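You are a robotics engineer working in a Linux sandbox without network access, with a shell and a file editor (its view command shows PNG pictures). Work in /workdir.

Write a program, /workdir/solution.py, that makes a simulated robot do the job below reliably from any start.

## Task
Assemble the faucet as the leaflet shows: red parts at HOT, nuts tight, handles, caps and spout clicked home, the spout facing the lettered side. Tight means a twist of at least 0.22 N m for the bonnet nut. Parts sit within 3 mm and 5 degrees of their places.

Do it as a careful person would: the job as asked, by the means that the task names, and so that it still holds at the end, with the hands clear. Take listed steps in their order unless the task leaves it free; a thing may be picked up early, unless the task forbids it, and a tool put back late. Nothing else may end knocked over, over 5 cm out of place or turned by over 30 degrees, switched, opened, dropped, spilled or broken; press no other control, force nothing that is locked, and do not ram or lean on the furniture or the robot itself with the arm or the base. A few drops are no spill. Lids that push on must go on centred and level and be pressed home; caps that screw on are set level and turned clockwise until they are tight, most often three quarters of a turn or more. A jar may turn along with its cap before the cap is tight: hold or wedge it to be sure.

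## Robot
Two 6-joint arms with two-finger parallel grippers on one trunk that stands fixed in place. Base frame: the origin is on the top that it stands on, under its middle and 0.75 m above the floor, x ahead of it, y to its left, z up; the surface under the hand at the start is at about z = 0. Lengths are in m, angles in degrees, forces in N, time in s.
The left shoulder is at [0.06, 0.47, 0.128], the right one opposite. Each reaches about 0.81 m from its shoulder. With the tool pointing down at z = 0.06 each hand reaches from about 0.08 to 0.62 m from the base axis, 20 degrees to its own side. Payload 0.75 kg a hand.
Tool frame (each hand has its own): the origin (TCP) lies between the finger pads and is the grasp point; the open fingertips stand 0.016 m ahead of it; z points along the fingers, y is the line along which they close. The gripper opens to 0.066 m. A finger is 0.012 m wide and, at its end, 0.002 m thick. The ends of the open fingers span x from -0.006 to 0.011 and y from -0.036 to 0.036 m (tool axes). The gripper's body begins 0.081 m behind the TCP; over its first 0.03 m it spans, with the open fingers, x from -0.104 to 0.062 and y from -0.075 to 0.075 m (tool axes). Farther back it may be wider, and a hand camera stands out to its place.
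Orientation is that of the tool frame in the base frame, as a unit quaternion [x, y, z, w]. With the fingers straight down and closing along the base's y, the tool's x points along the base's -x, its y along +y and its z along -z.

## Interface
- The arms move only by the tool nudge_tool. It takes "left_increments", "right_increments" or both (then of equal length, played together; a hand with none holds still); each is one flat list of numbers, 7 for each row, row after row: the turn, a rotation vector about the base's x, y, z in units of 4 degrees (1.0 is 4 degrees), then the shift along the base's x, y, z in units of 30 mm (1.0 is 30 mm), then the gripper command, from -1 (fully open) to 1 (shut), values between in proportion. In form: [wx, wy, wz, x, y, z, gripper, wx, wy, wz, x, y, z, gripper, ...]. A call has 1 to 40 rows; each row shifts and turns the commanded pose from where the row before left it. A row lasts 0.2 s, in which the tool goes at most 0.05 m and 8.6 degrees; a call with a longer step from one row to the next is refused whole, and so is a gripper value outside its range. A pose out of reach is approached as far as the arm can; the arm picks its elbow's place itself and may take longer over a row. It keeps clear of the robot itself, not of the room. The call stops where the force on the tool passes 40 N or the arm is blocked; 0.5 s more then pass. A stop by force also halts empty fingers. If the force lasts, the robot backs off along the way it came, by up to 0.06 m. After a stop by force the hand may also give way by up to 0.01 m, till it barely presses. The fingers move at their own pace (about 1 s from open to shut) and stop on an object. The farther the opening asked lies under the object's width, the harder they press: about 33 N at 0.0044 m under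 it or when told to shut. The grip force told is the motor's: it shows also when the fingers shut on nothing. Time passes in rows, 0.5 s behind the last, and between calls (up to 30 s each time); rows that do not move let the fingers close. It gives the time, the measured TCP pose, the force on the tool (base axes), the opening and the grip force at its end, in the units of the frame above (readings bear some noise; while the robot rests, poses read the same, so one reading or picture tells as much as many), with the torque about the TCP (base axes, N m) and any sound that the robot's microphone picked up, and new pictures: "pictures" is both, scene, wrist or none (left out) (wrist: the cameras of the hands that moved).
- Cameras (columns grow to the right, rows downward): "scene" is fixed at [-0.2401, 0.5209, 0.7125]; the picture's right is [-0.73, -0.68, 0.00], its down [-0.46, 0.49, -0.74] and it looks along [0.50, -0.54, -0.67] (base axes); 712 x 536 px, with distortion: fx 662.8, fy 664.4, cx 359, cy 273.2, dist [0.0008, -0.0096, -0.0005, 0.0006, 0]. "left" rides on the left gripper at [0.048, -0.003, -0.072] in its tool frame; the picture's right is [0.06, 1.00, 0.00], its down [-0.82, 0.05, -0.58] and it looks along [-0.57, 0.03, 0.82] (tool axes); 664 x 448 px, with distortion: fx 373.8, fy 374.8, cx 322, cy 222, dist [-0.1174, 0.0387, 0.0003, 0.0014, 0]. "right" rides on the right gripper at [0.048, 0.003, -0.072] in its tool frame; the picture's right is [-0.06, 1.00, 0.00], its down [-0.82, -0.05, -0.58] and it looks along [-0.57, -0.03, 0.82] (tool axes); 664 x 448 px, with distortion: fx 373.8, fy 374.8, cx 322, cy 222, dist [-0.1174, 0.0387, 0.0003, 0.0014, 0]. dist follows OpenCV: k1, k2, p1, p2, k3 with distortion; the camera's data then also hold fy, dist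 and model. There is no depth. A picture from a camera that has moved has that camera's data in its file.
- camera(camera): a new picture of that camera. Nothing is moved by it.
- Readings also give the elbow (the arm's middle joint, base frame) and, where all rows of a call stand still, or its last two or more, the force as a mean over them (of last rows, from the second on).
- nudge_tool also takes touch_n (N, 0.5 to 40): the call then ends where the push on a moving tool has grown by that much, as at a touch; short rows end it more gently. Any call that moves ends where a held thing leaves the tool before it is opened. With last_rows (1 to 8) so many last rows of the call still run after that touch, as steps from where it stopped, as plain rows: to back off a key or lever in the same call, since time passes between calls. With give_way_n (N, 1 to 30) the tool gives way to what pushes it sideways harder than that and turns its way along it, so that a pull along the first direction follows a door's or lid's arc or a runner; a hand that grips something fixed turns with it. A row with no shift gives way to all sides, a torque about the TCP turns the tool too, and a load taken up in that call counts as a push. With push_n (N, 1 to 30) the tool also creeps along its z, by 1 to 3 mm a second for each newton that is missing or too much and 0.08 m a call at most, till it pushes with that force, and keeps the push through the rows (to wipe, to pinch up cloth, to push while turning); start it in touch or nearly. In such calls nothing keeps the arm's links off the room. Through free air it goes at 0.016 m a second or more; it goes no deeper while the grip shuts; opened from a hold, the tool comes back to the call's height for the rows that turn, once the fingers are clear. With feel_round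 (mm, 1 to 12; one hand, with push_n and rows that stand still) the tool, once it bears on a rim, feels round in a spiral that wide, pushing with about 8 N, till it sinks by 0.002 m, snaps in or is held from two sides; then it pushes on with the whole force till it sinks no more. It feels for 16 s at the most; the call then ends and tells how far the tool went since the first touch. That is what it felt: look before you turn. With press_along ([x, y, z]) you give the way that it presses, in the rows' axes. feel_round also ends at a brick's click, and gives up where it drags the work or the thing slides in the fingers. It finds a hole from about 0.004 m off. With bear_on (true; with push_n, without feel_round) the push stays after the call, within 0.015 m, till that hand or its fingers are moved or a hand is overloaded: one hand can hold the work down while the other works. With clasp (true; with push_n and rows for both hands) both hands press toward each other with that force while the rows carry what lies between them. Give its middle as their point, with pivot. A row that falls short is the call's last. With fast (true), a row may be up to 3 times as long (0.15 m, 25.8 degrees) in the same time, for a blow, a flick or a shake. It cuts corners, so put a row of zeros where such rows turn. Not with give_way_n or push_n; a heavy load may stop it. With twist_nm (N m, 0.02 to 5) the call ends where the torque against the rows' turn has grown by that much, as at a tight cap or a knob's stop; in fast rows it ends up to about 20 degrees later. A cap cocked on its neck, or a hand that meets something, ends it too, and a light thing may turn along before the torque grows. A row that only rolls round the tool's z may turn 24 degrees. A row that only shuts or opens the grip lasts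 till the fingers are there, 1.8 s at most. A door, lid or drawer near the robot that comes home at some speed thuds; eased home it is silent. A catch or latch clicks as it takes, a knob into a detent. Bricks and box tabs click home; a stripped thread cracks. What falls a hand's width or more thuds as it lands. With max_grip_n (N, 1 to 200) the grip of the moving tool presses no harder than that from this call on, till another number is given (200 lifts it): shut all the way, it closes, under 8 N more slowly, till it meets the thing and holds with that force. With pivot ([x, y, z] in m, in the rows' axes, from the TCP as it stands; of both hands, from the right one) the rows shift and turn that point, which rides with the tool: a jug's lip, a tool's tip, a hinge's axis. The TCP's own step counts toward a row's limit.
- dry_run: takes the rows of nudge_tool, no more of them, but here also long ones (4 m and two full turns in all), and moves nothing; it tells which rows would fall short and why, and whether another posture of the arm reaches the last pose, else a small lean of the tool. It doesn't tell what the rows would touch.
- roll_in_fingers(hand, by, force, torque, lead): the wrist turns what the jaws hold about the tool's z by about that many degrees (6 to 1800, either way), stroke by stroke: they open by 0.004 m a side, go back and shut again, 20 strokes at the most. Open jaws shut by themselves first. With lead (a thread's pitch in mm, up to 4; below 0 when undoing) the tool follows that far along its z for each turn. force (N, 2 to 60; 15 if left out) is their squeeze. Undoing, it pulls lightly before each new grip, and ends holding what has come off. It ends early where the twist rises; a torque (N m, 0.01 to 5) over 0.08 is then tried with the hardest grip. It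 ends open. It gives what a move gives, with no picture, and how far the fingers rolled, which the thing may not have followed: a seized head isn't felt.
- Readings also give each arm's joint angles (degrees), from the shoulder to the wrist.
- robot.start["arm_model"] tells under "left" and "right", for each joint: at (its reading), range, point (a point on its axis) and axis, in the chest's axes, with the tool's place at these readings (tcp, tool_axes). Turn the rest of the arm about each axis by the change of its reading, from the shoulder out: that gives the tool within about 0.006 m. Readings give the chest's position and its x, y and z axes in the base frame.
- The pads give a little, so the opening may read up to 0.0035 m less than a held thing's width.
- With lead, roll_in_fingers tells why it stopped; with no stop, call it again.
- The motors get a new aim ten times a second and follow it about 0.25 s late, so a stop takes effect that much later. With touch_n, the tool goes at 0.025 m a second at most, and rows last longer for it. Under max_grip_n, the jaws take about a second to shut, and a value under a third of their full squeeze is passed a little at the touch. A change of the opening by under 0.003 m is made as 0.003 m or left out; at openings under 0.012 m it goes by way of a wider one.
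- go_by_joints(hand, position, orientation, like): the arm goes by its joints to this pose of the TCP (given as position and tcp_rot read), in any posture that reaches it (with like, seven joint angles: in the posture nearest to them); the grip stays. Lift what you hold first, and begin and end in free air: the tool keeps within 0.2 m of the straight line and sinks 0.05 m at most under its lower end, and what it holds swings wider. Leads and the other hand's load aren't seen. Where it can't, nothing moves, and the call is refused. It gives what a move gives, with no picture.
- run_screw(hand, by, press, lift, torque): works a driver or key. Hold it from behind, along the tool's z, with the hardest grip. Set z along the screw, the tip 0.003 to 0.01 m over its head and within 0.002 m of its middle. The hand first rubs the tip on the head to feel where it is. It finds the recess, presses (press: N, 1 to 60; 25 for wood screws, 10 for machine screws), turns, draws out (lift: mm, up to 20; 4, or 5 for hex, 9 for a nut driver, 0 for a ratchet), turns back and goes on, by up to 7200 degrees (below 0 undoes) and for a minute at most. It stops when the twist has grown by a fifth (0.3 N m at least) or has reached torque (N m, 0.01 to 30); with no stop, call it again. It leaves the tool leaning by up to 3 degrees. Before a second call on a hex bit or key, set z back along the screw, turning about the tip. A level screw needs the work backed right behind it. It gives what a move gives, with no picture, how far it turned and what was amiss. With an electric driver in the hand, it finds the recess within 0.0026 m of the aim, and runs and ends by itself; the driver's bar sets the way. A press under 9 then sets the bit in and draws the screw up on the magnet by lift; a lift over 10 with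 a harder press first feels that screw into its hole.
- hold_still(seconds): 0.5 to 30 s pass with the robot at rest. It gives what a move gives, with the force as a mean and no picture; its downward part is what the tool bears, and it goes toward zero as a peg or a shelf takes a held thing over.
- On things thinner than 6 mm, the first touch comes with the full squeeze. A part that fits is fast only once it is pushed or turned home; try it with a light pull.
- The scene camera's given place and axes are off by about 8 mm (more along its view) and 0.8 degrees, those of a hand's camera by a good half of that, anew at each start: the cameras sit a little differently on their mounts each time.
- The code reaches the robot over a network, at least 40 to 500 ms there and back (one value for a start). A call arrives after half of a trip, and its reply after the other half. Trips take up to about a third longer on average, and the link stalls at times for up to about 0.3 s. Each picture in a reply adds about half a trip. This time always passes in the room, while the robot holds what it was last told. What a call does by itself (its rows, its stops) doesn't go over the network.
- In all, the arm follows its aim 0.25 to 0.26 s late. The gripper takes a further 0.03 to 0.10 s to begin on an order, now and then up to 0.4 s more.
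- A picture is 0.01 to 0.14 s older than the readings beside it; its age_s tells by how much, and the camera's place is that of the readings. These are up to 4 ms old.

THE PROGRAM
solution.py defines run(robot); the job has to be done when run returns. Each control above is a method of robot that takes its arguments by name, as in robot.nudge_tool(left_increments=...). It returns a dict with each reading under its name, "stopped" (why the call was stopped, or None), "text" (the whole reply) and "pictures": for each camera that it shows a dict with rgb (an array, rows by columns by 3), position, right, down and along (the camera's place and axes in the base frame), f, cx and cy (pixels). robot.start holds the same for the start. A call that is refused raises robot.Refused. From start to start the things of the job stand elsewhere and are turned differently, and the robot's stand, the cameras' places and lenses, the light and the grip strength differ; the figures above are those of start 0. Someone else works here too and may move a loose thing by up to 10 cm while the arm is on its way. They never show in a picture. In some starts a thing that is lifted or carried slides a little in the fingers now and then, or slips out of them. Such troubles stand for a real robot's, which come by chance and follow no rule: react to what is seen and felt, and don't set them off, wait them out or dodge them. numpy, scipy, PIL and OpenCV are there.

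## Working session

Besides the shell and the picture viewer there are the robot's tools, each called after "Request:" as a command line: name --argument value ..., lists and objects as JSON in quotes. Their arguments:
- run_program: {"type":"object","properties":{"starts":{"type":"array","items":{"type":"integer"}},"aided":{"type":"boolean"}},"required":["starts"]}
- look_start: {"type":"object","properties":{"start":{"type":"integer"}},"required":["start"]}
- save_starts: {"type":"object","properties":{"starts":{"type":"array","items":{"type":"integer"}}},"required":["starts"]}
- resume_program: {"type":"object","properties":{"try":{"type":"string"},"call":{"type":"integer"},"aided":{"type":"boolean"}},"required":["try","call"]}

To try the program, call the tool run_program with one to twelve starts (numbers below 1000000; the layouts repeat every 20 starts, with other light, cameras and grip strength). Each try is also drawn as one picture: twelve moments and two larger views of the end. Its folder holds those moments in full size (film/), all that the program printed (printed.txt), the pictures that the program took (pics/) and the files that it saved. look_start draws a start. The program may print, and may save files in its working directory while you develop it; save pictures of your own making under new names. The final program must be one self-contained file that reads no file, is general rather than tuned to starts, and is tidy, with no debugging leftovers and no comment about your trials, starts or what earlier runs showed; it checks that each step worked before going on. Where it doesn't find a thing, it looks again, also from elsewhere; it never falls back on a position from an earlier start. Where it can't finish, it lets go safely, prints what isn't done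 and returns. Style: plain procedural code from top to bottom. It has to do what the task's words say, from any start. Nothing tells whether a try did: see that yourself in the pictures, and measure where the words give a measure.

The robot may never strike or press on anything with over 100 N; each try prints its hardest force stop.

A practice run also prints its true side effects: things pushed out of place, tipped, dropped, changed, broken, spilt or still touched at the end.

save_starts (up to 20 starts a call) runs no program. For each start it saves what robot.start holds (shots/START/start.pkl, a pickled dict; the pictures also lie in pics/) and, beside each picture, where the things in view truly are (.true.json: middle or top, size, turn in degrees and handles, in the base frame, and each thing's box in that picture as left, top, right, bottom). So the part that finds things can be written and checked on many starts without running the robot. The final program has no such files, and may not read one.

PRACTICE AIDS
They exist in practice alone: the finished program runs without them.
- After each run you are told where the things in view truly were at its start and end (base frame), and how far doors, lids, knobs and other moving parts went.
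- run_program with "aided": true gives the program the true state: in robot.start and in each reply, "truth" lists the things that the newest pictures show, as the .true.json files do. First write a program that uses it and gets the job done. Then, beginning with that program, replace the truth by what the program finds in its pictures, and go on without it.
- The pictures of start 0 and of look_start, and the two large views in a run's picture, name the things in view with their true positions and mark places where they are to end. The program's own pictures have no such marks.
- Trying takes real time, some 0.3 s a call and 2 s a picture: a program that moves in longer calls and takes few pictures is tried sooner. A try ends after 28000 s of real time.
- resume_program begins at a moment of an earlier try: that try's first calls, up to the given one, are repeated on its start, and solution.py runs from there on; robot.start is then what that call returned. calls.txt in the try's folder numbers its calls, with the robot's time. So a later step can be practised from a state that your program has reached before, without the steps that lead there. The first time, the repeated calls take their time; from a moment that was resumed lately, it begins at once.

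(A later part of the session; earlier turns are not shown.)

```bash
cd /workdir && cat src/50_paths.py src/55_calib.py src/60_find.py
```

```text
# ---------------------------------------------------------------- clearance and routes

FINGER_BALLS = np.array([[-2, 1, 13, 3], [7, 1, 13, 3], [-3, 3, 4, 4], [3, 3, 4, 4], [9, 3, 4, 4], [-6, 6, -7, 7],
                         [11, 6, -7, 7], [-10, 11, -22, 10], [14, 11, -22, 10], [-13, 16, -40, 13],
                         [16, 16, -40, 13], [1, 16, -58, 18]]) * MM  # x, y beyond the pad, z, radius
PALM_BALLS = np.array([[x, y, -82, 19] for x in (-13, 9) for y in (-61, -37, -12, 12, 37, 61)]
                      + [[x, y, z, 21] for x, z in ((-97, -112), (-75, -118)) for y in (-9, 9)]
                      + [[50, 0, -78, 15], [-45, 0, -115, 24], [-12, 0, -112, 28], [0, 0, -150, 40],
                         [0, 0, -195, 38]]) * MM
ELBOW_OUT = 0.075  # how far an elbow may lean out beyond its shoulder, where a wall may be


def solid(T, half, corner=0.0):
    """A box with these half sizes whose upright corners are rounded."""
    return np.r_[T[:3, :3].ravel(), T[:3, 3], half, corner]


def rod(a, b, radius):
    a, b = np.asarray(a, float), np.asarray(b, float)
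    return solid(pose((a + b) / 2, swing(UP, b - a)), [radius, radius, np.linalg.norm(b - a) / 2], radius)


def gaps(solids, balls):
    """Distance of each ball from the nearest solid."""
    R, corner = solids[:, :9].reshape(-1, 3, 3), solids[:, 15]
    local = np.abs(balls[:, :3] @ R - solids[:, None, 9:12] @ R) - solids[:, None, 12:15]
    x, y, z = local[..., 0] + corner[:, None], local[..., 1] + corner[:, None], local[..., 2]
    flat = np.hypot(np.maximum(x, 0), np.maximum(y, 0)) + np.minimum(np.maximum(x, y), 0) - corner[:, None]
    return (np.hypot(np.maximum(flat, 0), np.maximum(z, 0)) + np.minimum(np.maximum(flat, z), 0)).min(0) - balls[:, 3]


def part_solids(part):
    solids = [rod(*apply(part.pose, np.outer([low, high], UP) * MM), radius * MM) for radius, low, high in STACKS[part.kind]]
    if part.kind == "spout":
        line = apply(part.pose, spout_line())
        solids += [rod(a, b, 11 * MM) for a, b in zip(line, line[1:])]
    return solids


def part_balls(kind):
    if kind == "spout":
        line = spout_line()
        return np.array([[*p, 0.015] for a, b in zip(line, line[1:]) for p in np.linspace(a, b, 5)])
    return np.array([[0, 0, (low + high) / 2, np.hypot(radius, (high - low) / 2)] for radius, low, high in STACKS[kind]]) * MM


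def arm_solids(hand):
    arm = S.arm[hand]
    T, joints, _ = forward(hand, arm.q + arm.error[:6])
    return [rod(joints[1], joints[2], 0.05), rod(joints[2], joints[4], 0.05),
            solid(T @ pose([-0.025, 0, -0.11]), [0.095, 0.08, 0.13], 0.04)]


def obstacles(hand=None, without=()):
    """Solids for all that stands on the table, and for the other arm if a hand is named."""
    solids = [solid(S.body @ pose(BLOCK[2] / 2 * UP), BLOCK * [1, 1, 0.5]),
              solid(S.body @ pose(PLATE / 2 * UP), [0.029, 0.132, PLATE / 2], 0.027),
              rod([0, 0, 0], [0, 0, 0.09], 0.05), rod([0, 0, 0], [0, 0, 0.6], 0.03)]
    solids += [rod(*apply(S.body, [mouth * [1, 1, 0], mouth]), 0.0145) for mouth in BOSS.values()]
    for name, arm in S.arm.items():
        foot = arm.points[0] * [1, 1, 0]
        solids.append(rod(foot, foot + 0.15 * UP, 0.108))
        if hand not in (None, name):
            solids += arm_solids(name)
    for part in S.parts:
        if part.hand is None and not any(part is other for other in without):
            solids += part_solids(part)
    return np.array(solids + S.scenery)


def hand_balls(opening):
    fingers = FINGER_BALLS + [0, opening / 2, 0, 0]
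    return np.r_[fingers, fingers * [1, -1, 1, 1], PALM_BALLS]


def moved_balls(T, balls):
    return np.c_[apply(T, balls[:, :3]), balls[:, 3]]


def clearance(hand, q, solids):
    """The least distance of the arm, and of what it holds, from the solids and the table."""
    arm = S.arm[hand]
    own = hand_balls(max(arm.width, 0.0))
    if arm.held is not None:
        own = np.r_[own, moved_balls(arm.grip, part_balls(arm.held.kind))]
    T, joints, _ = forward(hand, q + arm.error[:6])
    balls = np.r_[moved_balls(T, own), np.c_[np.linspace(joints[2], joints[4], 7), [0.045] * 7]]
    elbow = ELBOW_OUT + 0.02 - SIDE[hand] * (joints[2, 1] - joints[1, 1])
    return min(gaps(solids, balls).min(), (balls[:, 2] - balls[:, 3]).min() - 0.008, elbow)


def raised(hand, q, height, drift):
    """Joint readings with the tool lifted to this height and shifted by the drift, drawn in as far as the reach requires."""
    T = tool_pose(hand, q)
    if height < T[2, 3] + 0.01:
        return q
    T = shifted(T, [*drift, height - T[2, 3]])
    out = T[:3, 3] - 0.2 * T[:3, 2] - S.arm[hand].points[1]
    excess = np.hypot(*out[:2]) - np.sqrt(max(0.585 ** 2 - out[2] ** 2, 0.01))
    high = posture(hand, shifted(T, -max(excess, 0.0) * unit(out * [1, 1, 0])))
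    return q if high is None or np.abs(high - q).max() > np.pi / 2 else high


def ways(hand, goal, drifts):
    """Paths of joint readings to the goal, each higher than the one before."""
    start = S.arm[hand].q
    far = np.linalg.norm(tool_pose(hand)[:2, 3] - tool_pose(hand, goal)[:2, 3]) > 0.09
    for height in (0.0, 0.1, 0.14, 0.18, 0.22, 0.26, 0.3)[int(far):]:
        first, last = raised(hand, start, height, drifts[0]), raised(hand, goal, height, drifts[1])
        for stops in ([first, last], [first, rest_posture(hand), last])[:1 + (height > 0.25)]:
            legs = [swept(hand, a, b) + [b] for a, b in zip([start] + stops, stops + [goal]) if np.abs(a - b).max() > 1e-6]
            yield sum(legs, [])[:-1] or [goal]


def route(hand, goal):
    """A path to the goal that comes near things only at its ends; None if there is none."""
    solids, ends = obstacles(hand), (S.arm[hand].q, goal)
    rooms = np.array([clearance(hand, q, solids) for q in ends]) - 0.002
    points = np.array([tool_pose(hand, q)[:3, 3] for q in ends])
    for drifts in [np.zeros((2, 2)), *np.random.default_rng(0).uniform(-0.1, 0.1, (10, 2, 2))]:
        passable = []
        for path in ways(hand, goal, drifts):
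            room = np.array([clearance(hand, q, solids) for q in path])
            away = np.linalg.norm(np.array([tool_pose(hand, q)[None, :3, 3] for q in path]) - points, axis=2)
            lack = (np.minimum((rooms + 0.4 * away).min(1), 0.03) - room).max()
            if lack <= 0:
                return path
            if room.min() > min(*rooms, 0.006):
                passable.append((lack + 2e-4 * len(path), path))
        if passable:
            return min(passable, key=lambda way: way[0])[1]
    return None


def travel(hand, T):
    """Bring the tool to T through free air."""
    goal = posture(hand, T)
    path = None if goal is None else route(hand, goal)
    if path is None:
        raise Trouble("the %s arm has no free way" % hand)
    play(hand, path)


def rest_pose(hand):
    return pose([0.33, 0.35 * SIDE[hand], 0.3], facing(0))


def rest_posture(hand):
    return posture(hand, rest_pose(hand))


def park(hand):
    if np.linalg.norm(tool_pose(hand)[:3, 3] - rest_pose(hand)[:3, 3]) > 0.04:
        travel(hand, rest_pose(hand))


def view_pose(hand, target, yaw, pitch, distance, off=20.0):
    """Tool pose from which the camera sees the target that far away, off degrees from the fingers' line."""
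    R = facing(yaw, pitch)
    return pose(target - R @ (S.arm[hand].mount[:3, 3] + distance * spin([0, -1, 0], off)[:, 2]), R)


def free_posture(hand, T, solids, room=0.02):
    """Joint readings for T if the arm has that much room there, else None."""
    q = posture(hand, T)
    return q if q is not None and clearance(hand, q, solids) >= room else None


def look_at(hand, target, yaw, distance, pitch=0.0, turns=(0, 25, -25, 50, -50)):
    """A picture of the target from about this direction; None if the arm has no room for one."""
    solids = obstacles(hand)
    for turn in turns:
        for lean in (0, 10, -10, 20, -20, 30, -30, 40):
            T = view_pose(hand, target, yaw + turn, pitch + lean, distance)
            goal = free_posture(hand, T, solids, 0.015)
            if goal is not None and route(hand, goal) is not None:
                travel(hand, T)
                return look(hand)
    return None


def scene_view():
    """A picture from the fixed camera, with both arms out of its way."""
    for hand in HANDS:
        park(hand)
    picture = S.robot.camera(camera="scene")["pictures"]["scene"]
    view = plain_view(picture, camera=pose(picture["position"], np.array([picture["right"], picture["down"], picture["along"]]).T))
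    view.covered = np.pad(np.zeros(np.subtract(view.lab.shape[:2], 8)), 4, constant_values=255)
    return view


# ---------------------------------------------------------------- getting to know the robot and the table

def calibrate():
    """Find the body and work out each arm's joint offsets and camera mount from views of it."""
    for hand in HANDS:
        park(hand)
    for hand in HANDS:
        calibrate_fingers(look(hand))
        for x, y in ((0.25, 0.07), (0.33, 0.07), (0.18, 0.07), (0.25, 0.2), (0.35, 0.2)):
            T = view_pose(hand, np.array([x, y * SIDE[hand], 0.04]), 0, 0, 0.29, 14)
            if posture(hand, T) is not None:
                travel(hand, T)
                if calibrate_body(look(hand)):
                    break
        else:
            raise Trouble("the %s camera does not find the faucet body" % hand)
        S.scenery = [solid(S.body @ pose([x, y, 0.1]), half) for x, y, half in (
            (0, 0.4, [0.4, 0.2, 0.1]), (0, -0.4, [0.4, 0.2, 0.1]), (0.38, 0, [0.2, 0.4, 0.17]))]
        for yaw, pitch, distance in ((-60, -15, 0.21), (-35, 15, 0.18), (35, 15, 0.18), (60, -15, 0.21), (-140, 0, 0.2)):
            for along, lean in ((0.07, 0), (0.1, 0), (0.1, 10), (0.1, -10)):
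                T = view_pose(hand, apply(S.body, [-0.01, along * SIDE[hand], 0.05]), yaw * SIDE[hand], pitch + lean, distance)
                if free_posture(hand, T, obstacles(hand), 0.01) is not None:
                    travel(hand, T)
                    calibrate_body(look(hand))
                    break
        park(hand)
    refine_calibration()


def begin(robot):
    S.robot = robot
    S.arm = {hand: load_arm(robot.start, hand) for hand in HANDS}
    S.calibration, S.body, S.body_seen = [], pose([0.3, 0, 0]), False
    S.shapes, S.last_seen, S.phantoms, S.spoilt, S.attempt = build_shapes(), None, [], [], []
    S.parts, S.scenery = [], [solid(pose([0.5, 0, 0.1]), [0.4, 0.7, 0.1])]
    take_readings(robot.start)
    for hand in HANDS:
        S.arm[hand].lead = leads(hand, S.arm[hand].q)[0]


# ---------------------------------------------------------------- finding things on the table

BOARD = np.array([0.13, 0.12, 0.004])  # half sizes of a parts board
HOLDER = np.array([0.0895, 0.072, 0.0])  # where the spout stands on the trim board
MIDDLE = {"valve": 18, "nut": 8, "bell": 17, "sleeve": 12, "handle": 13, "cap": 6, "spout": 26}  # mm up each part's axis
USUAL = {"valve": 0.57, "nut": 0.68, "bell": 0.42, "sleeve": 0.45, "handle": 0.38, "cap": 0.72, "spout": 0.35}  # score of a true fit
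SURE = {"valve": 0.35, "nut": 0.4, "bell": 0.35, "sleeve": 0.35, "handle": 0.3, "cap": 0.4, "spout": 0.3}  # least share of edges from near by
KIT = ([(kind, colour) for kind in ("valve", "cap") for colour in ("red", "blue")]
       + 2 * [("nut", None), ("bell", None), ("handle", None)] + [("sleeve", None), ("spout", None)])
COMPASS = [(np.cos(a), np.sin(a)) for a in np.arange(16) * np.pi / 8]
LEAFLET = (0.21, 0.277, 17.0)  # half width, length up its face, lean


def square_grid(reach, step):
    ticks = np.arange(-reach, reach + step / 2, step)
    return np.array([[x, y, 0.0] for x in ticks for y in ticks])


def scan(views, outline, poses, offsets, gap):
    """Slide an outline, in each of its poses, over the views; gives (score, pose) pairs, the best first."""
    results = []
    for T in poses:
        total, count, size = np.zeros(len(offsets)), np.zeros(len(offsets)), 1
        for view in views:
            edges = carried(T, outline(apply(inverse(T), view.camera[:3, 3])))
            pixels, step = project(view, edges[:, None, :3] + offsets), gap * edge_pixels(view, edges)[1][:, None]
            across, along = (sample(view.lab, pixels + d) - sample(view.lab, pixels - d) for d in (step, step[..., ::-1] * [-1, 1]))
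            colour, seen, size = edges[:, None, 9:], in_sight(view, pixels), len(edges)
            strength = np.where(colour.any(2), (across * colour).sum(2), np.linalg.norm(across, axis=2))
            total += (np.clip((strength - np.linalg.norm(along, axis=2)) / 8, 0, 1) * seen).sum(0)
            count += seen.sum(0)
        score = total / (count + 0.3 * size)
        results.append((score.max(), shifted(T, offsets[score.argmax()])))
    return sorted(results, key=lambda result: -result[0])


def find_outline(views, edges, guess, reach):
    """The pose of a large thing that stands within reach of the guess, and how well it fits."""
    for turn, reach, step, gap in ((24, reach, 0.008, 5), (4, 0.012, 0.002, 2)):
        poses = [guess @ pose([0, 0, 0], spin(UP, yaw)) for yaw in np.linspace(-turn, turn, 13)]
        score, guess = scan(views, lambda eye: edges, poses, square_grid(reach, step), gap)[0]
    return score, guess


def find_scenery(views):
    """Place the two boards, the spout's holder and the leaflet."""
    x, y, z = BOARD
    corners = np.array([[x, y, 2 * z], [-x, y, 2 * z], [-x, -y, 2 * z], [x, -y, 2 * z]])
    rim = np.concatenate([line_edge(a, b, 12, unit((a + b) * [1, 1, 0]), (0, 0, 0.7))
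                          for a, b in zip(corners, np.roll(corners, -1, 0))])
    boards = [find_outline([view for view in views if view.hand == hand], rim,
                           S.body @ pose([0.02, 0.3 * SIDE[hand], 0]), 0.1) for hand in HANDS]
    half, length, lean = LEAFLET
    face = pose([0, 0, 0], spin([0, 1, 0], lean))
    rim = [line_edge((0, -half, 0), (0, half, 0), 24, (0, 0, -1), (-0.4, 0, 0.6))]
    rim += [line_edge((0, side * half, 0), (0, side * half, 0.15), 12, (0, side, 0), (-0.4, 0, 0.6)) for side in (1, -1)]
    leaflet = find_outline(views, carried(face, np.concatenate(rim)), S.body @ pose([0.2, 0.02, 0]), 0.14)
    S.boards = np.array([solid(T @ pose(z * UP), BOARD) for _, T in boards])
    S.holder = boards[1][1] @ pose(HOLDER)
    S.scenery = [solid(S.holder @ pose(0.015 * UP), [0.023, 0.023, 0.015]),
                 solid(leaflet[1] @ face @ pose([0.145, 0, length / 2]), [0.15, half + 0.003, length / 2 + 0.02])]
    return min(score for score, _ in boards + [leaflet])


def oddness(view):
    """How far each pixel stands out from its surroundings: as red, as blue, and in any way."""
    packed = np.clip(view.lab * [2, 1, 1] + [0, 128, 128], 0, 255).astype(np.uint8)
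    around = (cv2.medianBlur(packed, 81) - np.float32([0, 128, 128])) / np.float32([2, 1, 1])
    a, b = view.lab[..., 1], view.lab[..., 2]
    maps = np.dstack([(a - 0.5 * np.abs(b) - 10) / 12, (-b - 6) / 10, (np.linalg.norm(view.lab - around, axis=2) - 6) / 14])
    return cv2.GaussianBlur(np.clip(maps, 0, 1).astype(np.float32), (0, 0), 2.0)


def sight_gap(view, point, solids):
    """How near the line of sight to a point comes to the solids."""
    return gaps(solids, np.c_[np.linspace(point, view.camera[:3, 3], 40)[3:], np.zeros(37)]).min()


def open_views(views, point, solids):
    """The views in which a point shows with nothing large in front of it, the nearest first."""
    views = [view for view in views
             if in_sight(view, project(view, point + square_grid(0.008, 0.016))).all() and sight_gap(view, point, solids) > 0]
    views.sort(key=lambda view: np.linalg.norm(view.camera[:3, 3] - point))
    return [view for view in views if view.hand == views[0].hand][:4]


def table_points():
    """A grid of points at which a part's middle may be, on the table or on the body."""
    x, y = np.mgrid[0.02:0.66:0.004, -0.68:0.68:0.004]
    across, along, _ = np.abs(apply(inverse(S.body), np.dstack([x, y, 0 * x]))).transpose(2, 0, 1)
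    return np.dstack([x, y, 0.018 + ((across < BLOCK[0]) & (along < BLOCK[1])) * np.where(across < 0.03, PLATE, BLOCK[2])])


def peaks(level, points, blur):
    """The points of the grid at which a level has its peaks, the highest first."""
    level = cv2.GaussianBlur(level, (0, 0), blur)
    tops = (level == cv2.dilate(level, np.ones((11, 11)))) & (level > 0.12)
    return list(points[tops][np.argsort(-level[tops])][:30])


def odd_places(views):
    """Places that stand out in the views, each with its colour and the views that show it, the strongest first."""
    points, solids = table_points(), obstacles(without=[part for part in S.parts if part.boss is None])
    total, count = np.zeros(points.shape), np.zeros(points.shape[:2])
    for view in views:
        pixels = project(view, points)
        distance = np.linalg.norm(points - view.camera[:3, 3], axis=2)
        ahead = (points - view.camera[:3, 3]) @ view.camera[:3, 2] > 0.6 * distance
        weight = in_sight(view, pixels) * ahead * (0.35 / np.maximum(distance, 0.3)) ** 4
        view.odd = oddness(view)
        total += sample(view.odd, pixels) * weight[..., None]
        count += weight
    free = gaps(solids, np.c_[points.reshape(-1, 3), np.zeros(count.size)]).reshape(count.shape) > 0.004
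    free &= np.hypot(points[..., 0] - S.arm["left"].points[1, 0], np.abs(points[..., 1]) - S.arm["left"].points[1, 1]) < 0.68
    places = [(colour, point, open_views(views, point, solids))
              for k, (colour, blur) in enumerate((("red", 1.2), ("blue", 1.2), (None, 3.0)))
              for point in peaks(total[..., k] / (count + 0.2) * free, points, blur)]
    return [place for place in places if place[2]]


def changed_places():
    """Places at which the fixed camera sees a change since the present step began, the plainest first."""
    view, points = scene_view(), table_points()
    change = np.clip((np.linalg.norm(view.lab - S.before.lab, axis=2) - 5) / 12, 0, 1)
    pixels, arms = project(view, points), np.array(arm_solids("left") + arm_solids("right"))
    shot("change", SimpleNamespace(lab=np.dstack([change * 70 + 0.3 * view.lab[..., 0], view.lab[..., 1:]])))  #dev
    return [point for point in peaks(sample(change, pixels) * in_sight(view, pixels), points, 1.5) if sight_gap(view, point, arms) > 0.02]


def hull_points(kind, T):
    return np.concatenate([apply(T @ piece.pose, [[r * c, r * s, z] for r, z in piece.rz for c, s in COMPASS])
                           for piece in S.shapes[kind]])


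def lowest(kind, T):
    return hull_points(kind, T)[:, 2].min()


def board_gap(points):
    """Level distance of points from the nearest board, below zero over one."""
    return gaps(S.boards * ([1] * 14 + [99, 1]), np.c_[points, np.zeros(len(points))])


def grounded(part):
    """The part's pose, with a small gap to the table or a board put down to the camera."""
    points = hull_points(part.kind, part.pose)
    gap = (points[:, 2] - 2 * BOARD[2] * (board_gap(points) < -0.002)).min()
    return shifted(part.pose, -gap * UP) if gap < 0.009 else part.pose


def attitudes(kind, upright):
    """The ways in which a part may rest: upright, or else leaning, lying and upside down."""
    if kind == "spout":
        return [spin(UP, yaw) @ spin([1, 0, 0], roll) for yaw in range(0, 360, 10) for roll in (88, -88) if not upright]
    rolls = [spin(UP, yaw) for yaw in (range(0, 90, 15 if upright else 30) if kind == "handle" else [0])]
    tilts = [(0, 1)] if upright else [(20, 8), (40, 12), (90, 18), (160, 8), (180, 1)]
    return [spin(UP, yaw) @ spin([0, 1, 0], tilt) @ roll
            for tilt, count in tilts for yaw in np.arange(count) * 360 / count for roll in rolls]


def middle(part):
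    return apply(part.pose, MIDDLE[part.kind] * MM * UP)


def overlap(view, part):
    """How much the part's place stands out and how plain its surroundings are, from 0 to 1."""
    edges = part_edges(part.kind, part.colour, apply(inverse(part.pose), view.camera[:3, 3]))
    if part.colour:
        edges = edges[(edges[:, 9:] == TINT[part.colour]).all(1)]
    hull = [cv2.convexHull(np.clip(project(view, apply(part.pose, edges[:, :3])), -2000, 2000).astype(np.int32))]
    inside = cv2.fillPoly(np.zeros_like(view.covered), hull, 1)
    around = cv2.polylines(inside.copy(), hull, True, 1, 30) - inside
    odd, free = view.odd[..., ("red", "blue", None).index(part.colour)], view.covered == 0
    inner, outer = ((odd * mask)[free].sum() / (mask[free].sum() + 1.0) for mask in (inside, around))
    return np.sqrt(inner) * (1 - outer)


def resting(kind, point, upright):
    """Poses in which a part rests on the table with its middle over the point."""
    poses = [pose(point - R[:, 2] * MIDDLE[kind] * MM, R) for R in attitudes(kind, upright)]
    return [shifted(T, (point[2] - 0.014 - lowest(kind, T)) * UP) for T in poses]


def best_fit(kind, colour, poses, views, reaches):
    """The best of the fits from these poses; standing level and the right way up count as more likely."""
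    fits = []
    for T in poses:
        part = new_part(kind, T, colour)
        part.share = fit_part(part, views, reaches, [0.01, 0.01, 0.004, 0.25, 0.25, 0.25])
        fits.append(part)
        axis = part.pose[:3, 2]
        if abs(axis[2]) > 0.75 and kind != "spout":
            centre, R = middle(part), swing(axis, np.sign(axis[2]) * UP) @ part.pose[:3, :3]
            level = new_part(kind, pose(centre - R[:, 2] * MIDDLE[kind] * MM, R), colour)
            level.share = fit_part(level, views, reaches[-3:], [0.01, 0.01, 0.004, 1e-3, 1e-3, 0.25])
            level.evidence += (0.35 if kind == "cap" and axis[2] < 0 else 0.12) * abs(level.evidence)
            fits.append(level)
    return max(fits, key=lambda part: part.evidence * (0.7 if part.pose[2, 2] < -0.5 and kind == "sleeve" else 1))


def leading(ranked, count):
    """Of the ranked poses, the best few of each sort: upright, lying and upside down."""
    return [T for sort in (1, 0, -1) for T in [T for _, T in ranked if round(T[2, 2]) == sort][:count]]


def try_part(kind, colour, poses, views, reach):
    """The best fit of this kind of part within reach of any of the poses, with its score."""
    ranked = scan(views, lambda eye: part_edges(kind, colour, eye)[::2], poses, square_grid(reach, 0.003), 2)
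    starts = leading(ranked, 4 if kind == "spout" else 2) + [T for _, T in ranked if abs(T[2, 2]) > 0.99][:2 * (len(poses) > 12)]
    part = best_fit(kind, colour, starts, views, (6, 4, 3, 3, 2))
    part.score = part.share * min(part.tried / 70, 1) * np.mean([overlap(view, part) for view in views]) / USUAL[kind]
    part.score *= 0.7 ** sum(other.kind == kind and np.linalg.norm(middle(other) - middle(part)) < 0.02
                             and angle(other.pose[:3, 2], part.pose[:3, 2]) < 35 for other in S.phantoms)
    return part


def likelihood(part):
    """A fit's score, lowered where a part would seldom be found that way."""
    astray = board_gap([middle(part)])[0] > 0.03
    return part.score * (0.85 if astray else 1) * (0.85 if part.pose[2, 2] < 0.9 else 1)


def taken(point):
    """Whether a known part is at this point."""
    return any(gaps(np.array(part_solids(part)), np.array([[*point, 0.0]]))[0] < 0.006 for part in S.parts)


def missing():
    """Kind and colour of each part whose place is not known."""
    kit = list(KIT)
    for part in S.parts:
        kit.remove((part.kind, part.colour))
    return kit


def fits_at(places, ways):
    """Fits of the missing parts to the places, upright or not as the ways say, the likeliest first."""
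    fits = []
    for colour, point, seen in [place for place in places if not taken(place[1])]:
        for kind, own in sorted(set(missing()), key=str):
            poses = [T for upright in ways if own == colour for T in resting(kind, point, upright)]
            if poses:
                fits.append(try_part(kind, colour, poses, seen, 0.027 if kind in ("bell", "spout") else 0.015))
    return sorted(fits, key=likelihood, reverse=True)


def standing_spout(views):
    """The fit of the spout in its holder, if it is missing and these views show that place."""
    views = [view for view in views if view.hand == "right" and in_sight(view, project(view, S.holder[:3, 3] + 0.04 * UP))]
    poses = [S.holder @ pose(0.009 * UP, spin(UP, yaw) @ spin([0, 1, 0], 2)) for yaw in range(0, 360, 6)]
    return [try_part("spout", None, poses, views[-8:], 0.003)] if views and ("spout", None) in missing() else []


def adopt(fits, least):
    """Add the fits that score well enough to the known parts."""
    for part in sorted(fits, key=likelihood, reverse=True):
        if part.score > least and (part.kind, part.colour) in missing() and not taken(middle(part)):
            S.parts.append(part)


def find_parts(views):
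    """Find the parts as they are laid out: first the coloured ones, then those that stand, then the rest."""
    places, fits = odd_places(views), standing_spout(views)
    for colours, ways, least in ((("red", "blue"), (True, False), 0.6), ((None,), (True,), 0.65), ((None,), (False,), 0.55)):
        fits += fits_at([place for place in places if place[0] in colours and not taken(place[1])][:20], ways)
        adopt(fits, least)
```

```bash
cd /workdir && cat src/65_plan.py src/70_grasp.py
```

```text
# ---------------------------------------------------------------- planning how to take a part and where to put it

PINCH = np.array([2.0, 0.0, 11.0]) * MM  # the point between the fingertips that meets the part's axis
HOLD = {"valve": (29.5, 13.4), "nut": (8.0, 37.4), "bell": (13.0, 47.0), "sleeve": (12.0, 40.4),
        "handle": (20.0, 20.4), "cap": (7.0, 20.5), "spout": (125.0, 16.0)}  # mm up the axis where it is held, its width there
SEAT = {"valve": 56.0, "nut": 65.0, "bell": 56.5, "sleeve": 56.5, "handle": 96.0, "cap": 118.5, "spout": 60.0}  # mm, of the foot
LEAN = {"valve": 30, "nut": 20, "bell": 30, "sleeve": 30, "handle": 20, "cap": 25, "spout": 56}  # of the tool at mounting
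TIPPED = {"valve": 10, "nut": 15, "bell": 10, "sleeve": 10, "handle": 5, "cap": 15, "spout": 0}  # degrees from which it still settles
REGRASP = 7.0  # the cost of putting a part down and taking it again


def turns(kind):
    """The turns about its axis that leave a part looking the same."""
    step = {"handle": 90, "spout": 360}.get(kind, 15)
    return np.array([pose([0, 0, 0], spin(UP, yaw)) for yaw in range(0, 360, step)])


def grasps(kind):
    """Tool poses in the part's frame; the grasps of one row hold it in the same way."""
    height = HOLD[kind][0]
    pitches = np.arange(-180, 180, 5)
    rises = 2 * (kind == "cap") * np.cos(np.radians(pitches)) + 2 * (kind == "valve") * np.abs(np.sin(np.radians(pitches)))
    holds = [(height + rise, 45 * (kind == "handle"), pitch) for rise, pitch in zip(rises, pitches)]
    if kind == "spout":
        holds = [(z, 0, pitch) for z in (height, 117) for pitch in range(-20, 21, 5)]
        holds += [(z, yaw, pitch) for z in (70, 105) for yaw in range(0, 360, 15) for pitch in range(-90, 91, 10)]
    tools = np.array([pose(z * MM * UP, facing(yaw, pitch)) @ pose(-PINCH) for z, yaw, pitch in holds])
    return turns(kind)[None] @ tools[:, None]


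def standoff(kind):
    """How far the hand keeps off before a grasp, and lifts after it."""
    return 0.033 if kind == "spout" else 0.05


def opening_for(kind):
    return min(OPEN, (HOLD[kind][1] + 20) * MM)


def strain(hand, poses):
    """How awkward each tool pose is for the arm; infinite where it cannot take it."""
    q, possible, elbow, wrist = postures(hand, poses)
    shoulder = S.arm[hand].points[1]
    tilt = np.degrees(np.arccos(np.clip(-poses[:, 2, 2], -1, 1)))
    cost = (np.maximum(np.linalg.norm(wrist - shoulder, axis=1) - 0.47, 0) / 0.04) ** 2 + (tilt / 25) ** 2
    cost += (q[:, 3] / 1.2) ** 2 + (np.maximum(0.7 - q[:, 4], 0) / 0.2) ** 2 + (q[:, 5] / 2.4) ** 4
    cost += np.maximum(2 - np.minimum(q - LIMITS[:, 0], LIMITS[:, 1] - q).min(1) / 0.04, 0) ** 2
    return np.where(possible & (tilt < 57) & (SIDE[hand] * (elbow[:, 1] - shoulder[1]) < ELBOW_OUT), cost, np.inf), elbow, wrist


def grasp_costs(hand, part, T, tools):
    """The cost of each tool pose for taking or leaving the part when it is at T, with the ways there and away."""
    flat = tools.reshape(-1, 4, 4)
    stops = [flat, flat @ pose(-standoff(part.kind) * UP), pose(standoff(part.kind) * UP) @ flat]
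    cost = np.mean([strain(hand, poses)[0] for poses in stops], 0)
    for other, failed in S.spoilt:
        apart = (flat - failed)[:, :3] / [0.4, 0.4, 0.4, 0.03]
        cost += 4 * (other == hand) * np.exp(-(apart ** 2).sum((1, 2)))
    live = np.isfinite(cost)
    solids = obstacles(without=[part])
    if part.kind == "spout":
        line = apply(T, spout_line())
        solids = np.r_[solids, [rod(a, b, 9 * MM) for a, b in zip(line[2:], line[3:])], part_solids(new_part("spout", T))[:1]]
    solids = solids[[gaps(one[None], np.array([[*T[:3, 3], 0.0]]))[0] < 0.3 for one in solids]]
    own = hand_balls(opening_for(part.kind))
    own[-len(PALM_BALLS):, 3] += 0.005
    for poses in stops * bool(live.any()):
        elbow, wrist = strain(hand, poses[live])[1:]
        centres = np.concatenate([own[:, :3] @ poses[live, :3, :3].transpose(0, 2, 1) + poses[live, None, :3, 3],
                                  (0.7 * wrist + 0.3 * elbow)[:, None]], 1)
        balls = np.c_[centres.reshape(-1, 3), np.tile([*own[:, 3], 0.05], len(centres))]
        room = gaps(solids, balls).reshape(len(centres), -1).min(1)
        floor = np.minimum(gaps(S.boards, balls), balls[:, 2] - balls[:, 3]).reshape(len(centres), -1).min(1)
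        cost[live] += (np.maximum(0.012 - room, 0) / 0.006) ** 2 + (np.maximum(0.003 - floor, 0) / 0.002) ** 2
        cost[live] += np.where((room < 0.002) | (floor < -0.001), np.inf, 0)
    return cost.reshape(tools.shape[:-2])


def seat_pose(kind, boss):
    """Where a part belongs; the spout's arc points to the lettered side."""
    return S.body @ pose(BOSS[boss] * [1, 1, 0] + SEAT[kind] * MM * UP, spin(UP, 180))


def spots(part, count):
    """Level, free places that both arms reach, the best first and well apart."""
    x, y = np.mgrid[0.12:0.48:0.012, -0.36:0.36:0.012]
    points = np.c_[x.ravel(), y.ravel(), np.zeros(x.size)]
    foot = STACKS[part.kind][0][0] * MM + 0.008
    room = gaps(obstacles(without=[part]), np.c_[points + 0.02 * UP, np.full(x.size, foot)])
    edge = board_gap(points)
    points[:, 2] = 2 * BOARD[2] * (edge < 0)
    leans = np.array([pose(0.04 * UP, facing(yaw, pitch)) for yaw in range(-90, 91, 45) for pitch in (-25, -12, 0, 12, 25)])
    tools = (np.array([pose(point) for point in points])[:, None] @ leans).reshape(-1, 4, 4)
    costs = [np.minimum(strain(hand, tools)[0].reshape(len(points), -1).min(1), 15) for hand in HANDS]
    cost = sum(costs) + (np.maximum(0.05 - room, 0) / 0.02) ** 2
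    chosen = []
    for k in np.argsort(cost):
        if room[k] > 0.006 and abs(edge[k]) > foot and all(np.linalg.norm(points[k] - other) > 0.033 for other in chosen):
            chosen.append(points[k])
    return chosen[:count]


def roomy_spots(part, count):
    """Level places with room all round, where the part can lie and be taken from any side."""
    x, y = np.mgrid[0.15:0.45:0.02, -0.5:0.5:0.02]
    points = np.c_[x.ravel(), y.ravel(), np.zeros(x.size)]
    room = gaps(obstacles(without=[part]), np.c_[points + 0.02 * UP, np.zeros(x.size)])
    edge = board_gap(points)
    points[:, 2] = 2 * BOARD[2] * (edge < 0)
    span = np.hypot(points[:, 0] - 0.06, np.abs(points[:, 1]) - 0.47)
    cost = np.abs(span - 0.38) - 2 * np.minimum(room, 0.1) + 0.3 * np.linalg.norm(points - middle(part), axis=1)
    chosen = []
    for k in np.argsort(cost):
        if room[k] > 0.04 and abs(edge[k]) > 0.035 and all(np.linalg.norm(points[k] - other) > 0.06 for other in chosen):
            chosen.append(points[k])
    return chosen[:count]


def lying(part):
    """Poses in which the part could be laid on its side."""
    poses = []
    for point in roomy_spots(part, 3):
        for yaw in range(0, 360, 45):
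            R = spin(UP, yaw) @ spin([1, 0, 0], 90)
            T = pose(point - R[:, 2] * MIDDLE[part.kind] * MM, R)
            poses.append(shifted(T, (point[2] - lowest(part.kind, T)) * UP))
    return poses


def rests(part):
    """Poses in which the part could be put down on the way; the spout stands only in its boss."""
    toppled = part.pose[2, 2] < 0.7
    if part.kind == "spout":
        poses = [seat_pose("spout", "middle") @ pose([0, 0, 0], spin(UP, yaw)) for yaw in range(0, 360, 20)]
    else:
        poses = [pose(point, spin(UP, yaw)) for point in spots(part, 12) + roomy_spots(part, 3 * toppled)
                 for yaw in ((0, 30, 60) if part.kind == "handle" else (0,))]
    if part.pose[2, 2] < -0.7:
        poses += [pose(point + STACKS[part.kind][-1][2] * MM * UP, facing(0)) for point in roomy_spots(part, 3)]
    return poses + (lying(part) if toppled else [])


def tippings(kind):
    """The tilts at which a part may be let go on the table, each with its cost."""
    return [(tilt, (tilt / 7) ** 2) for tilt in range(-TIPPED[kind], TIPPED[kind] + 1, 5)]


def plan(part, boss):
    """The next move for a part: the hand, its grasp in the part's frame and where to put it (None: on the boss).

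    With no boss named, the part is only to be put where it has room."""
    tools = grasps(part.kind)
    upright = -tools[:, 0, 2, 2] > np.cos(np.radians(LEAN[part.kind] + 0.1))

    def costs(T):
        return np.array([grasp_costs(hand, part, T, T @ tools) for hand in HANDS])

    first = costs(grounded(part))
    if boss is None:
        last, stops = np.full(first.shape[:2], np.inf), [pose(point) for point in roomy_spots(part, 6)] + lying(part)
    else:
        last = np.where(upright, 2 * costs(seat_pose(part.kind, boss)).min(2), np.inf)
        stops = [] if (first.min(2) + last).min() < last.min() + REGRASP or np.isinf(first.min()) else rests(part)
    taking = np.array([costs(T).min(2) for T in stops] + [last])
    leaving = np.min([np.roll(taking, tilt // 5, 2) + cost for tilt, cost in tippings(part.kind)], 0)
    leaving[-1], ahead = last, np.r_[np.full(len(stops), np.inf), 0.0]
    for _ in range(3):
        ahead[:-1] = REGRASP + ((taking[:-1, None] + leaving[None]).min((2, 3)) + ahead).min(1)
    if boss is None:
        ahead[:-1] = [REGRASP * (T[2, 2] < 0.7) for T in stops]
    total = first.min(2) + leaving + ahead[:, None, None]
    stop, k, row = np.unravel_index(total.argmin(), total.shape)
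    if not np.isfinite(total.min()):
        return None
    return SimpleNamespace(part=part, hand=HANDS[k], grasp=tools[row, first[k, row].argmin()], stop=(stops + [None])[stop], cost=total.min())


# ---------------------------------------------------------------- taking parts and putting them down

def backed(T, distance):
    """Tool pose T drawn back along the fingers."""
    return T @ pose(-distance * UP)


def tool_yaw(T):
    return heading(np.cross(T[:3, 1], UP))


def other_hand(hand):
    return HANDS[1 - HANDS.index(hand)]


def name_of(part):
    return " ".join(filter(None, (part.colour, part.kind)))


def forget(part, doubted=False):
    """Strike a part from the known ones, so that it is looked for again; a doubted pose counts for less from then on."""
    S.parts = [other for other in S.parts if other is not part]
    S.phantoms += [part] * doubted
    S.last_seen = middle(part)


def alike(kind, T, model):
    """Of the poses in which the part looks as it does at T, the one turned most like the model."""
    if kind in ("handle", "spout"):
        return max(T @ turns(kind), key=lambda other: other[:3, 0] @ model[:3, 0])
    return pose(T[:3, 3], swing(model[:3, 2], T[:3, 2]) @ model[:3, :3])


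def refit(part, views):
    """Correct a loose part's pose from fresh views, or strike it from the known ones if it is not there."""
    poses = [part.pose]
    if part.kind == "spout" or abs(part.pose[2, 2]) < 0.7:
        poses += [pose(middle(part), spin(UP, yaw)) @ pose(-middle(part)) @ part.pose for yaw in (-12, -8, -4, 4, 8, 12)]
    if part.kind != "spout" and (part.strayed or part.kind == "cap"):
        point = middle(part) * [1, 1, 0] + (lowest(part.kind, part.pose) + 0.014) * UP
        poses += resting(part.kind, point, True) + resting(part.kind, point, False)[0 if part.strayed else -1:]
    ranked = scan(views, lambda eye: part_edges(part.kind, part.colour, eye), poses, square_grid(0.012, 0.002), 4)
    found = best_fit(part.kind, part.colour, leading(ranked, 3), views, (14, 9, 6, 4, 3, 3))
    say("refit", name_of(part), round(found.share, 2), dpose(part.pose, found.pose), "tilt", round(angle(found.pose[:3, 2], UP)), pose_truth(found))  #dev
    for view in views: shot("refit", view, [outline(view, part.kind, part.colour, found.pose)])  #dev
    if found.share < SURE[part.kind]:
        forget(part, doubted=True)
        raise Trouble("the %s is not where it was" % name_of(part))
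    part.pose = alike(part.kind, found.pose, part.pose)


def spans(hand, kind):
    """Whether the shut fingers stand as far apart as this kind of part is wide; a valve has two widths."""
    return -5 < S.arm[hand].width / MM - HOLD[kind][1] < (8 if kind == "valve" else 5)


def see_held(hand, view):
    """Measure how the held part sits in the fingers; it may have slid down the pads or swung between them."""
    arm = S.arm[hand]
    kind, colour = arm.held.kind, arm.held.colour
    plumb = pose(PINCH, swing(UP, -view.tool[2, :3] * [1, 0, 1]))
    inner, before = SimpleNamespace(**vars(view)), inverse(plumb) @ arm.first_grip
    inner.camera, hinge = inverse(plumb) @ camera_mount(hand), inverse(before)[:3, 3]
    firm = new_part(kind, before, colour)
    firm.share = fit_part(firm, [inner], (12, 8, 5, 3, 3), [2 * MM, 0.3 * MM, 0.7 * MM, 0.02, 0.03, 0.05], hinge)
    firm.evidence += 0.2 * abs(firm.evidence) + 6
    poses = [pose([0, 0, slide * MM], spin([0, 1, 0], tilt)) @ before
             for slide in (-3, 0, 3, 6, 9) for tilt in (-36, -24, -12, -6, 0, 6, 12, 24, 36)]
    fits = [firm]
    for _, T in scan([inner], lambda eye: part_edges(kind, colour, eye), poses, np.outer(np.arange(-2, 3), [1.2 * MM, 0, 0]), 4)[:4]:
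        fit = new_part(kind, T, colour)
        fit.share = fit_part(fit, [inner], (12, 8, 5, 3, 3), [1.2 * MM, 0.3 * MM, 3 * MM, 0.02, 0.15, 0.1], hinge)
        fit.evidence -= np.abs(difference(before @ pose(hinge), fit.pose @ pose(hinge))) @ [1 / MM, 0, 1 / MM, 0, 11, 0]
        fits.append(fit)
    best = max(fits, key=lambda fit: fit.evidence)
    say("held", round(best.share, 2), "firm" if best is firm else "LOOSE", dpose(before @ pose(hinge), best.pose @ pose(hinge)), [round(f.evidence) for f in fits], ft(hand), held_truth(hand, plumb @ best.pose))  #dev
    shot("held", view, [outline(view, kind, colour, view.tool @ plumb @ best.pose)])  #dev
    if not spans(hand, kind) or best.share < 0.6 * SURE[kind]:
        raise Trouble("the %s does not sit right in the fingers" % name_of(arm.held))
    arm.grip = plumb @ best.pose
    if best is not firm:
        arm.first_grip = arm.grip


def approach(part, move, leeway):
    """Bring the open hand before the part and see it from there; whether the planned grasp still suits."""
    hand, T = move.hand, grounded(part) @ move.grasp
    S.attempt = [(hand, T)]
    park(other_hand(hand))
    S.arm[hand].opening = opening_for(part.kind)
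    views = [look_at(hand, apply(T, PINCH), tool_yaw(T), 0.2 + 0.08 * (part.kind == "spout"), turns=(70, -70, 45, -45, 100, -100))]
    travel(hand, backed(T, standoff(part.kind)))
    views = [view for view in views if view is not None] + [look(hand)]
    refit(part, views)
    fit_part(part, views[-1:], (5, 3, 3), [3 * MM, 3 * MM, 1 * MM, 1e-3, 1e-3, 0.03 if part.kind == "handle" else 1e-3])
    change = difference(T, part.pose @ move.grasp)
    return np.linalg.norm(change[:3]) < 0.01 * leeway and np.linalg.norm(change[3:]) < np.radians(8) * leeway


def take(part, move):
    """Close the fingers on the part, lift it and see how it sits."""
    hand, arm = move.hand, S.arm[move.hand]
    T = part.pose @ move.grasp
    glide(hand, backed(T, 0.025))
    settle(hand, backed(T, 0.025), 1.5 * MM, 4 * MM)
    glide(hand, backed(T, 0.002), 0.008)
    settle(hand, T, 1 * MM, 1 * MM, tries=6)
    say("at grasp", err(hand, T), ft(hand))  #dev
    if np.linalg.norm(tool_pose(hand)[:3, 3] - T[:3, 3]) > 0.004:
        raise Trouble("the fingers do not get round the %s" % name_of(part))
    set_fingers(hand, 0)
    say("shut", err(hand, T), ft(hand))  #dev
    if not spans(hand, part.kind):
        set_fingers(hand, opening_for(part.kind))
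        forget(part, doubted=True)
        raise Trouble("the fingers missed the %s" % name_of(part))
    grip = inverse(tool_pose(hand)) @ part.pose
    R = swing(grip[:3, 2], grip[:3, 2] * [1, 0, 1]) @ grip[:3, :3]
    centre = apply(move.grasp, PINCH)
    arm.grip = arm.first_grip = pose(apply(grip, centre) * [1, 0, 1] - R @ centre, R)
    arm.held, part.hand, part.boss = part, hand, None
    glide(hand, shifted(T, standoff(part.kind) * UP))
    see_held(hand, look(hand))


def draw_back(hand):
    """Draw the hand a little way off: an empty one along its fingers, a laden one upward."""
    T = tool_pose(hand)
    goals = [backed(T, 0.045), shifted(T, 0.045 * UP), backed(T, 0.025), shifted(T, 0.025 * UP)]
    for goal in goals if S.arm[hand].held is None else goals[1::2]:
        if posture(hand, goal) is not None:
            glide(hand, goal)
            return


def let_go(hand):
    """Open the fingers where they are and draw them back."""
    arm = S.arm[hand]
    part, arm.held = arm.held, None
    part.pose, part.hand = tool_pose(hand) @ arm.grip, None
    relax(hand)
    set_fingers(hand, max(opening_for(part.kind), min(OPEN, arm.width + 0.012)))
    draw_back(hand)


def best_turn(hand, places, tilts=((0, 0.0),)):
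    """Of these places, the poses that look like them and their tilts, the one in which the arm best leaves its part."""
    arm = S.arm[hand]
    rocks = np.array([pose(PINCH, spin([0, 1, 0], tilt)) @ pose(-PINCH) for tilt, _ in tilts])
    tools = np.array([(T @ turns(arm.held.kind) @ inverse(arm.grip))[:, None] @ rocks for T in places])
    costs = np.array([grasp_costs(hand, arm.held, T, poses) for T, poses in zip(places, tools)]) + [cost for _, cost in tilts]
    if not np.isfinite(costs.min()):
        raise Trouble("the %s arm cannot place the %s as it holds it" % (hand, name_of(arm.held)))
    S.attempt = [(hand, tools[np.unravel_index(costs.argmin(), costs.shape)])]
    return S.attempt[0][1] @ arm.grip


def set_down(hand, place, margin):
    """Lower the held part onto the table from this far above its place, and let go."""
    arm = S.arm[hand]
    T = place @ inverse(arm.grip)
    travel(hand, shifted(T, standoff(arm.held.kind) * UP))
    glide(hand, shifted(T, margin * UP))
    settle(hand, shifted(T, margin * UP), 2 * MM, 3 * MM)
    glide(hand, shifted(T, -0.01 * UP), 0.003, contact=True, touch_n=4)
    say("down", err(hand, T), ft(hand))  #dev
    let_go(hand)


def put_down(hand, place):
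    """Carry the held part to a place on the table and set it down there."""
    arm = S.arm[hand]
    part, tilts = arm.held, tippings(arm.held.kind)
    travel(hand, shifted(best_turn(hand, [place], tilts) @ inverse(arm.grip), standoff(part.kind) * UP))
    see_held(hand, look(hand))
    set_down(hand, best_turn(hand, [place], tilts), 0.011)
    part.pose = place
```

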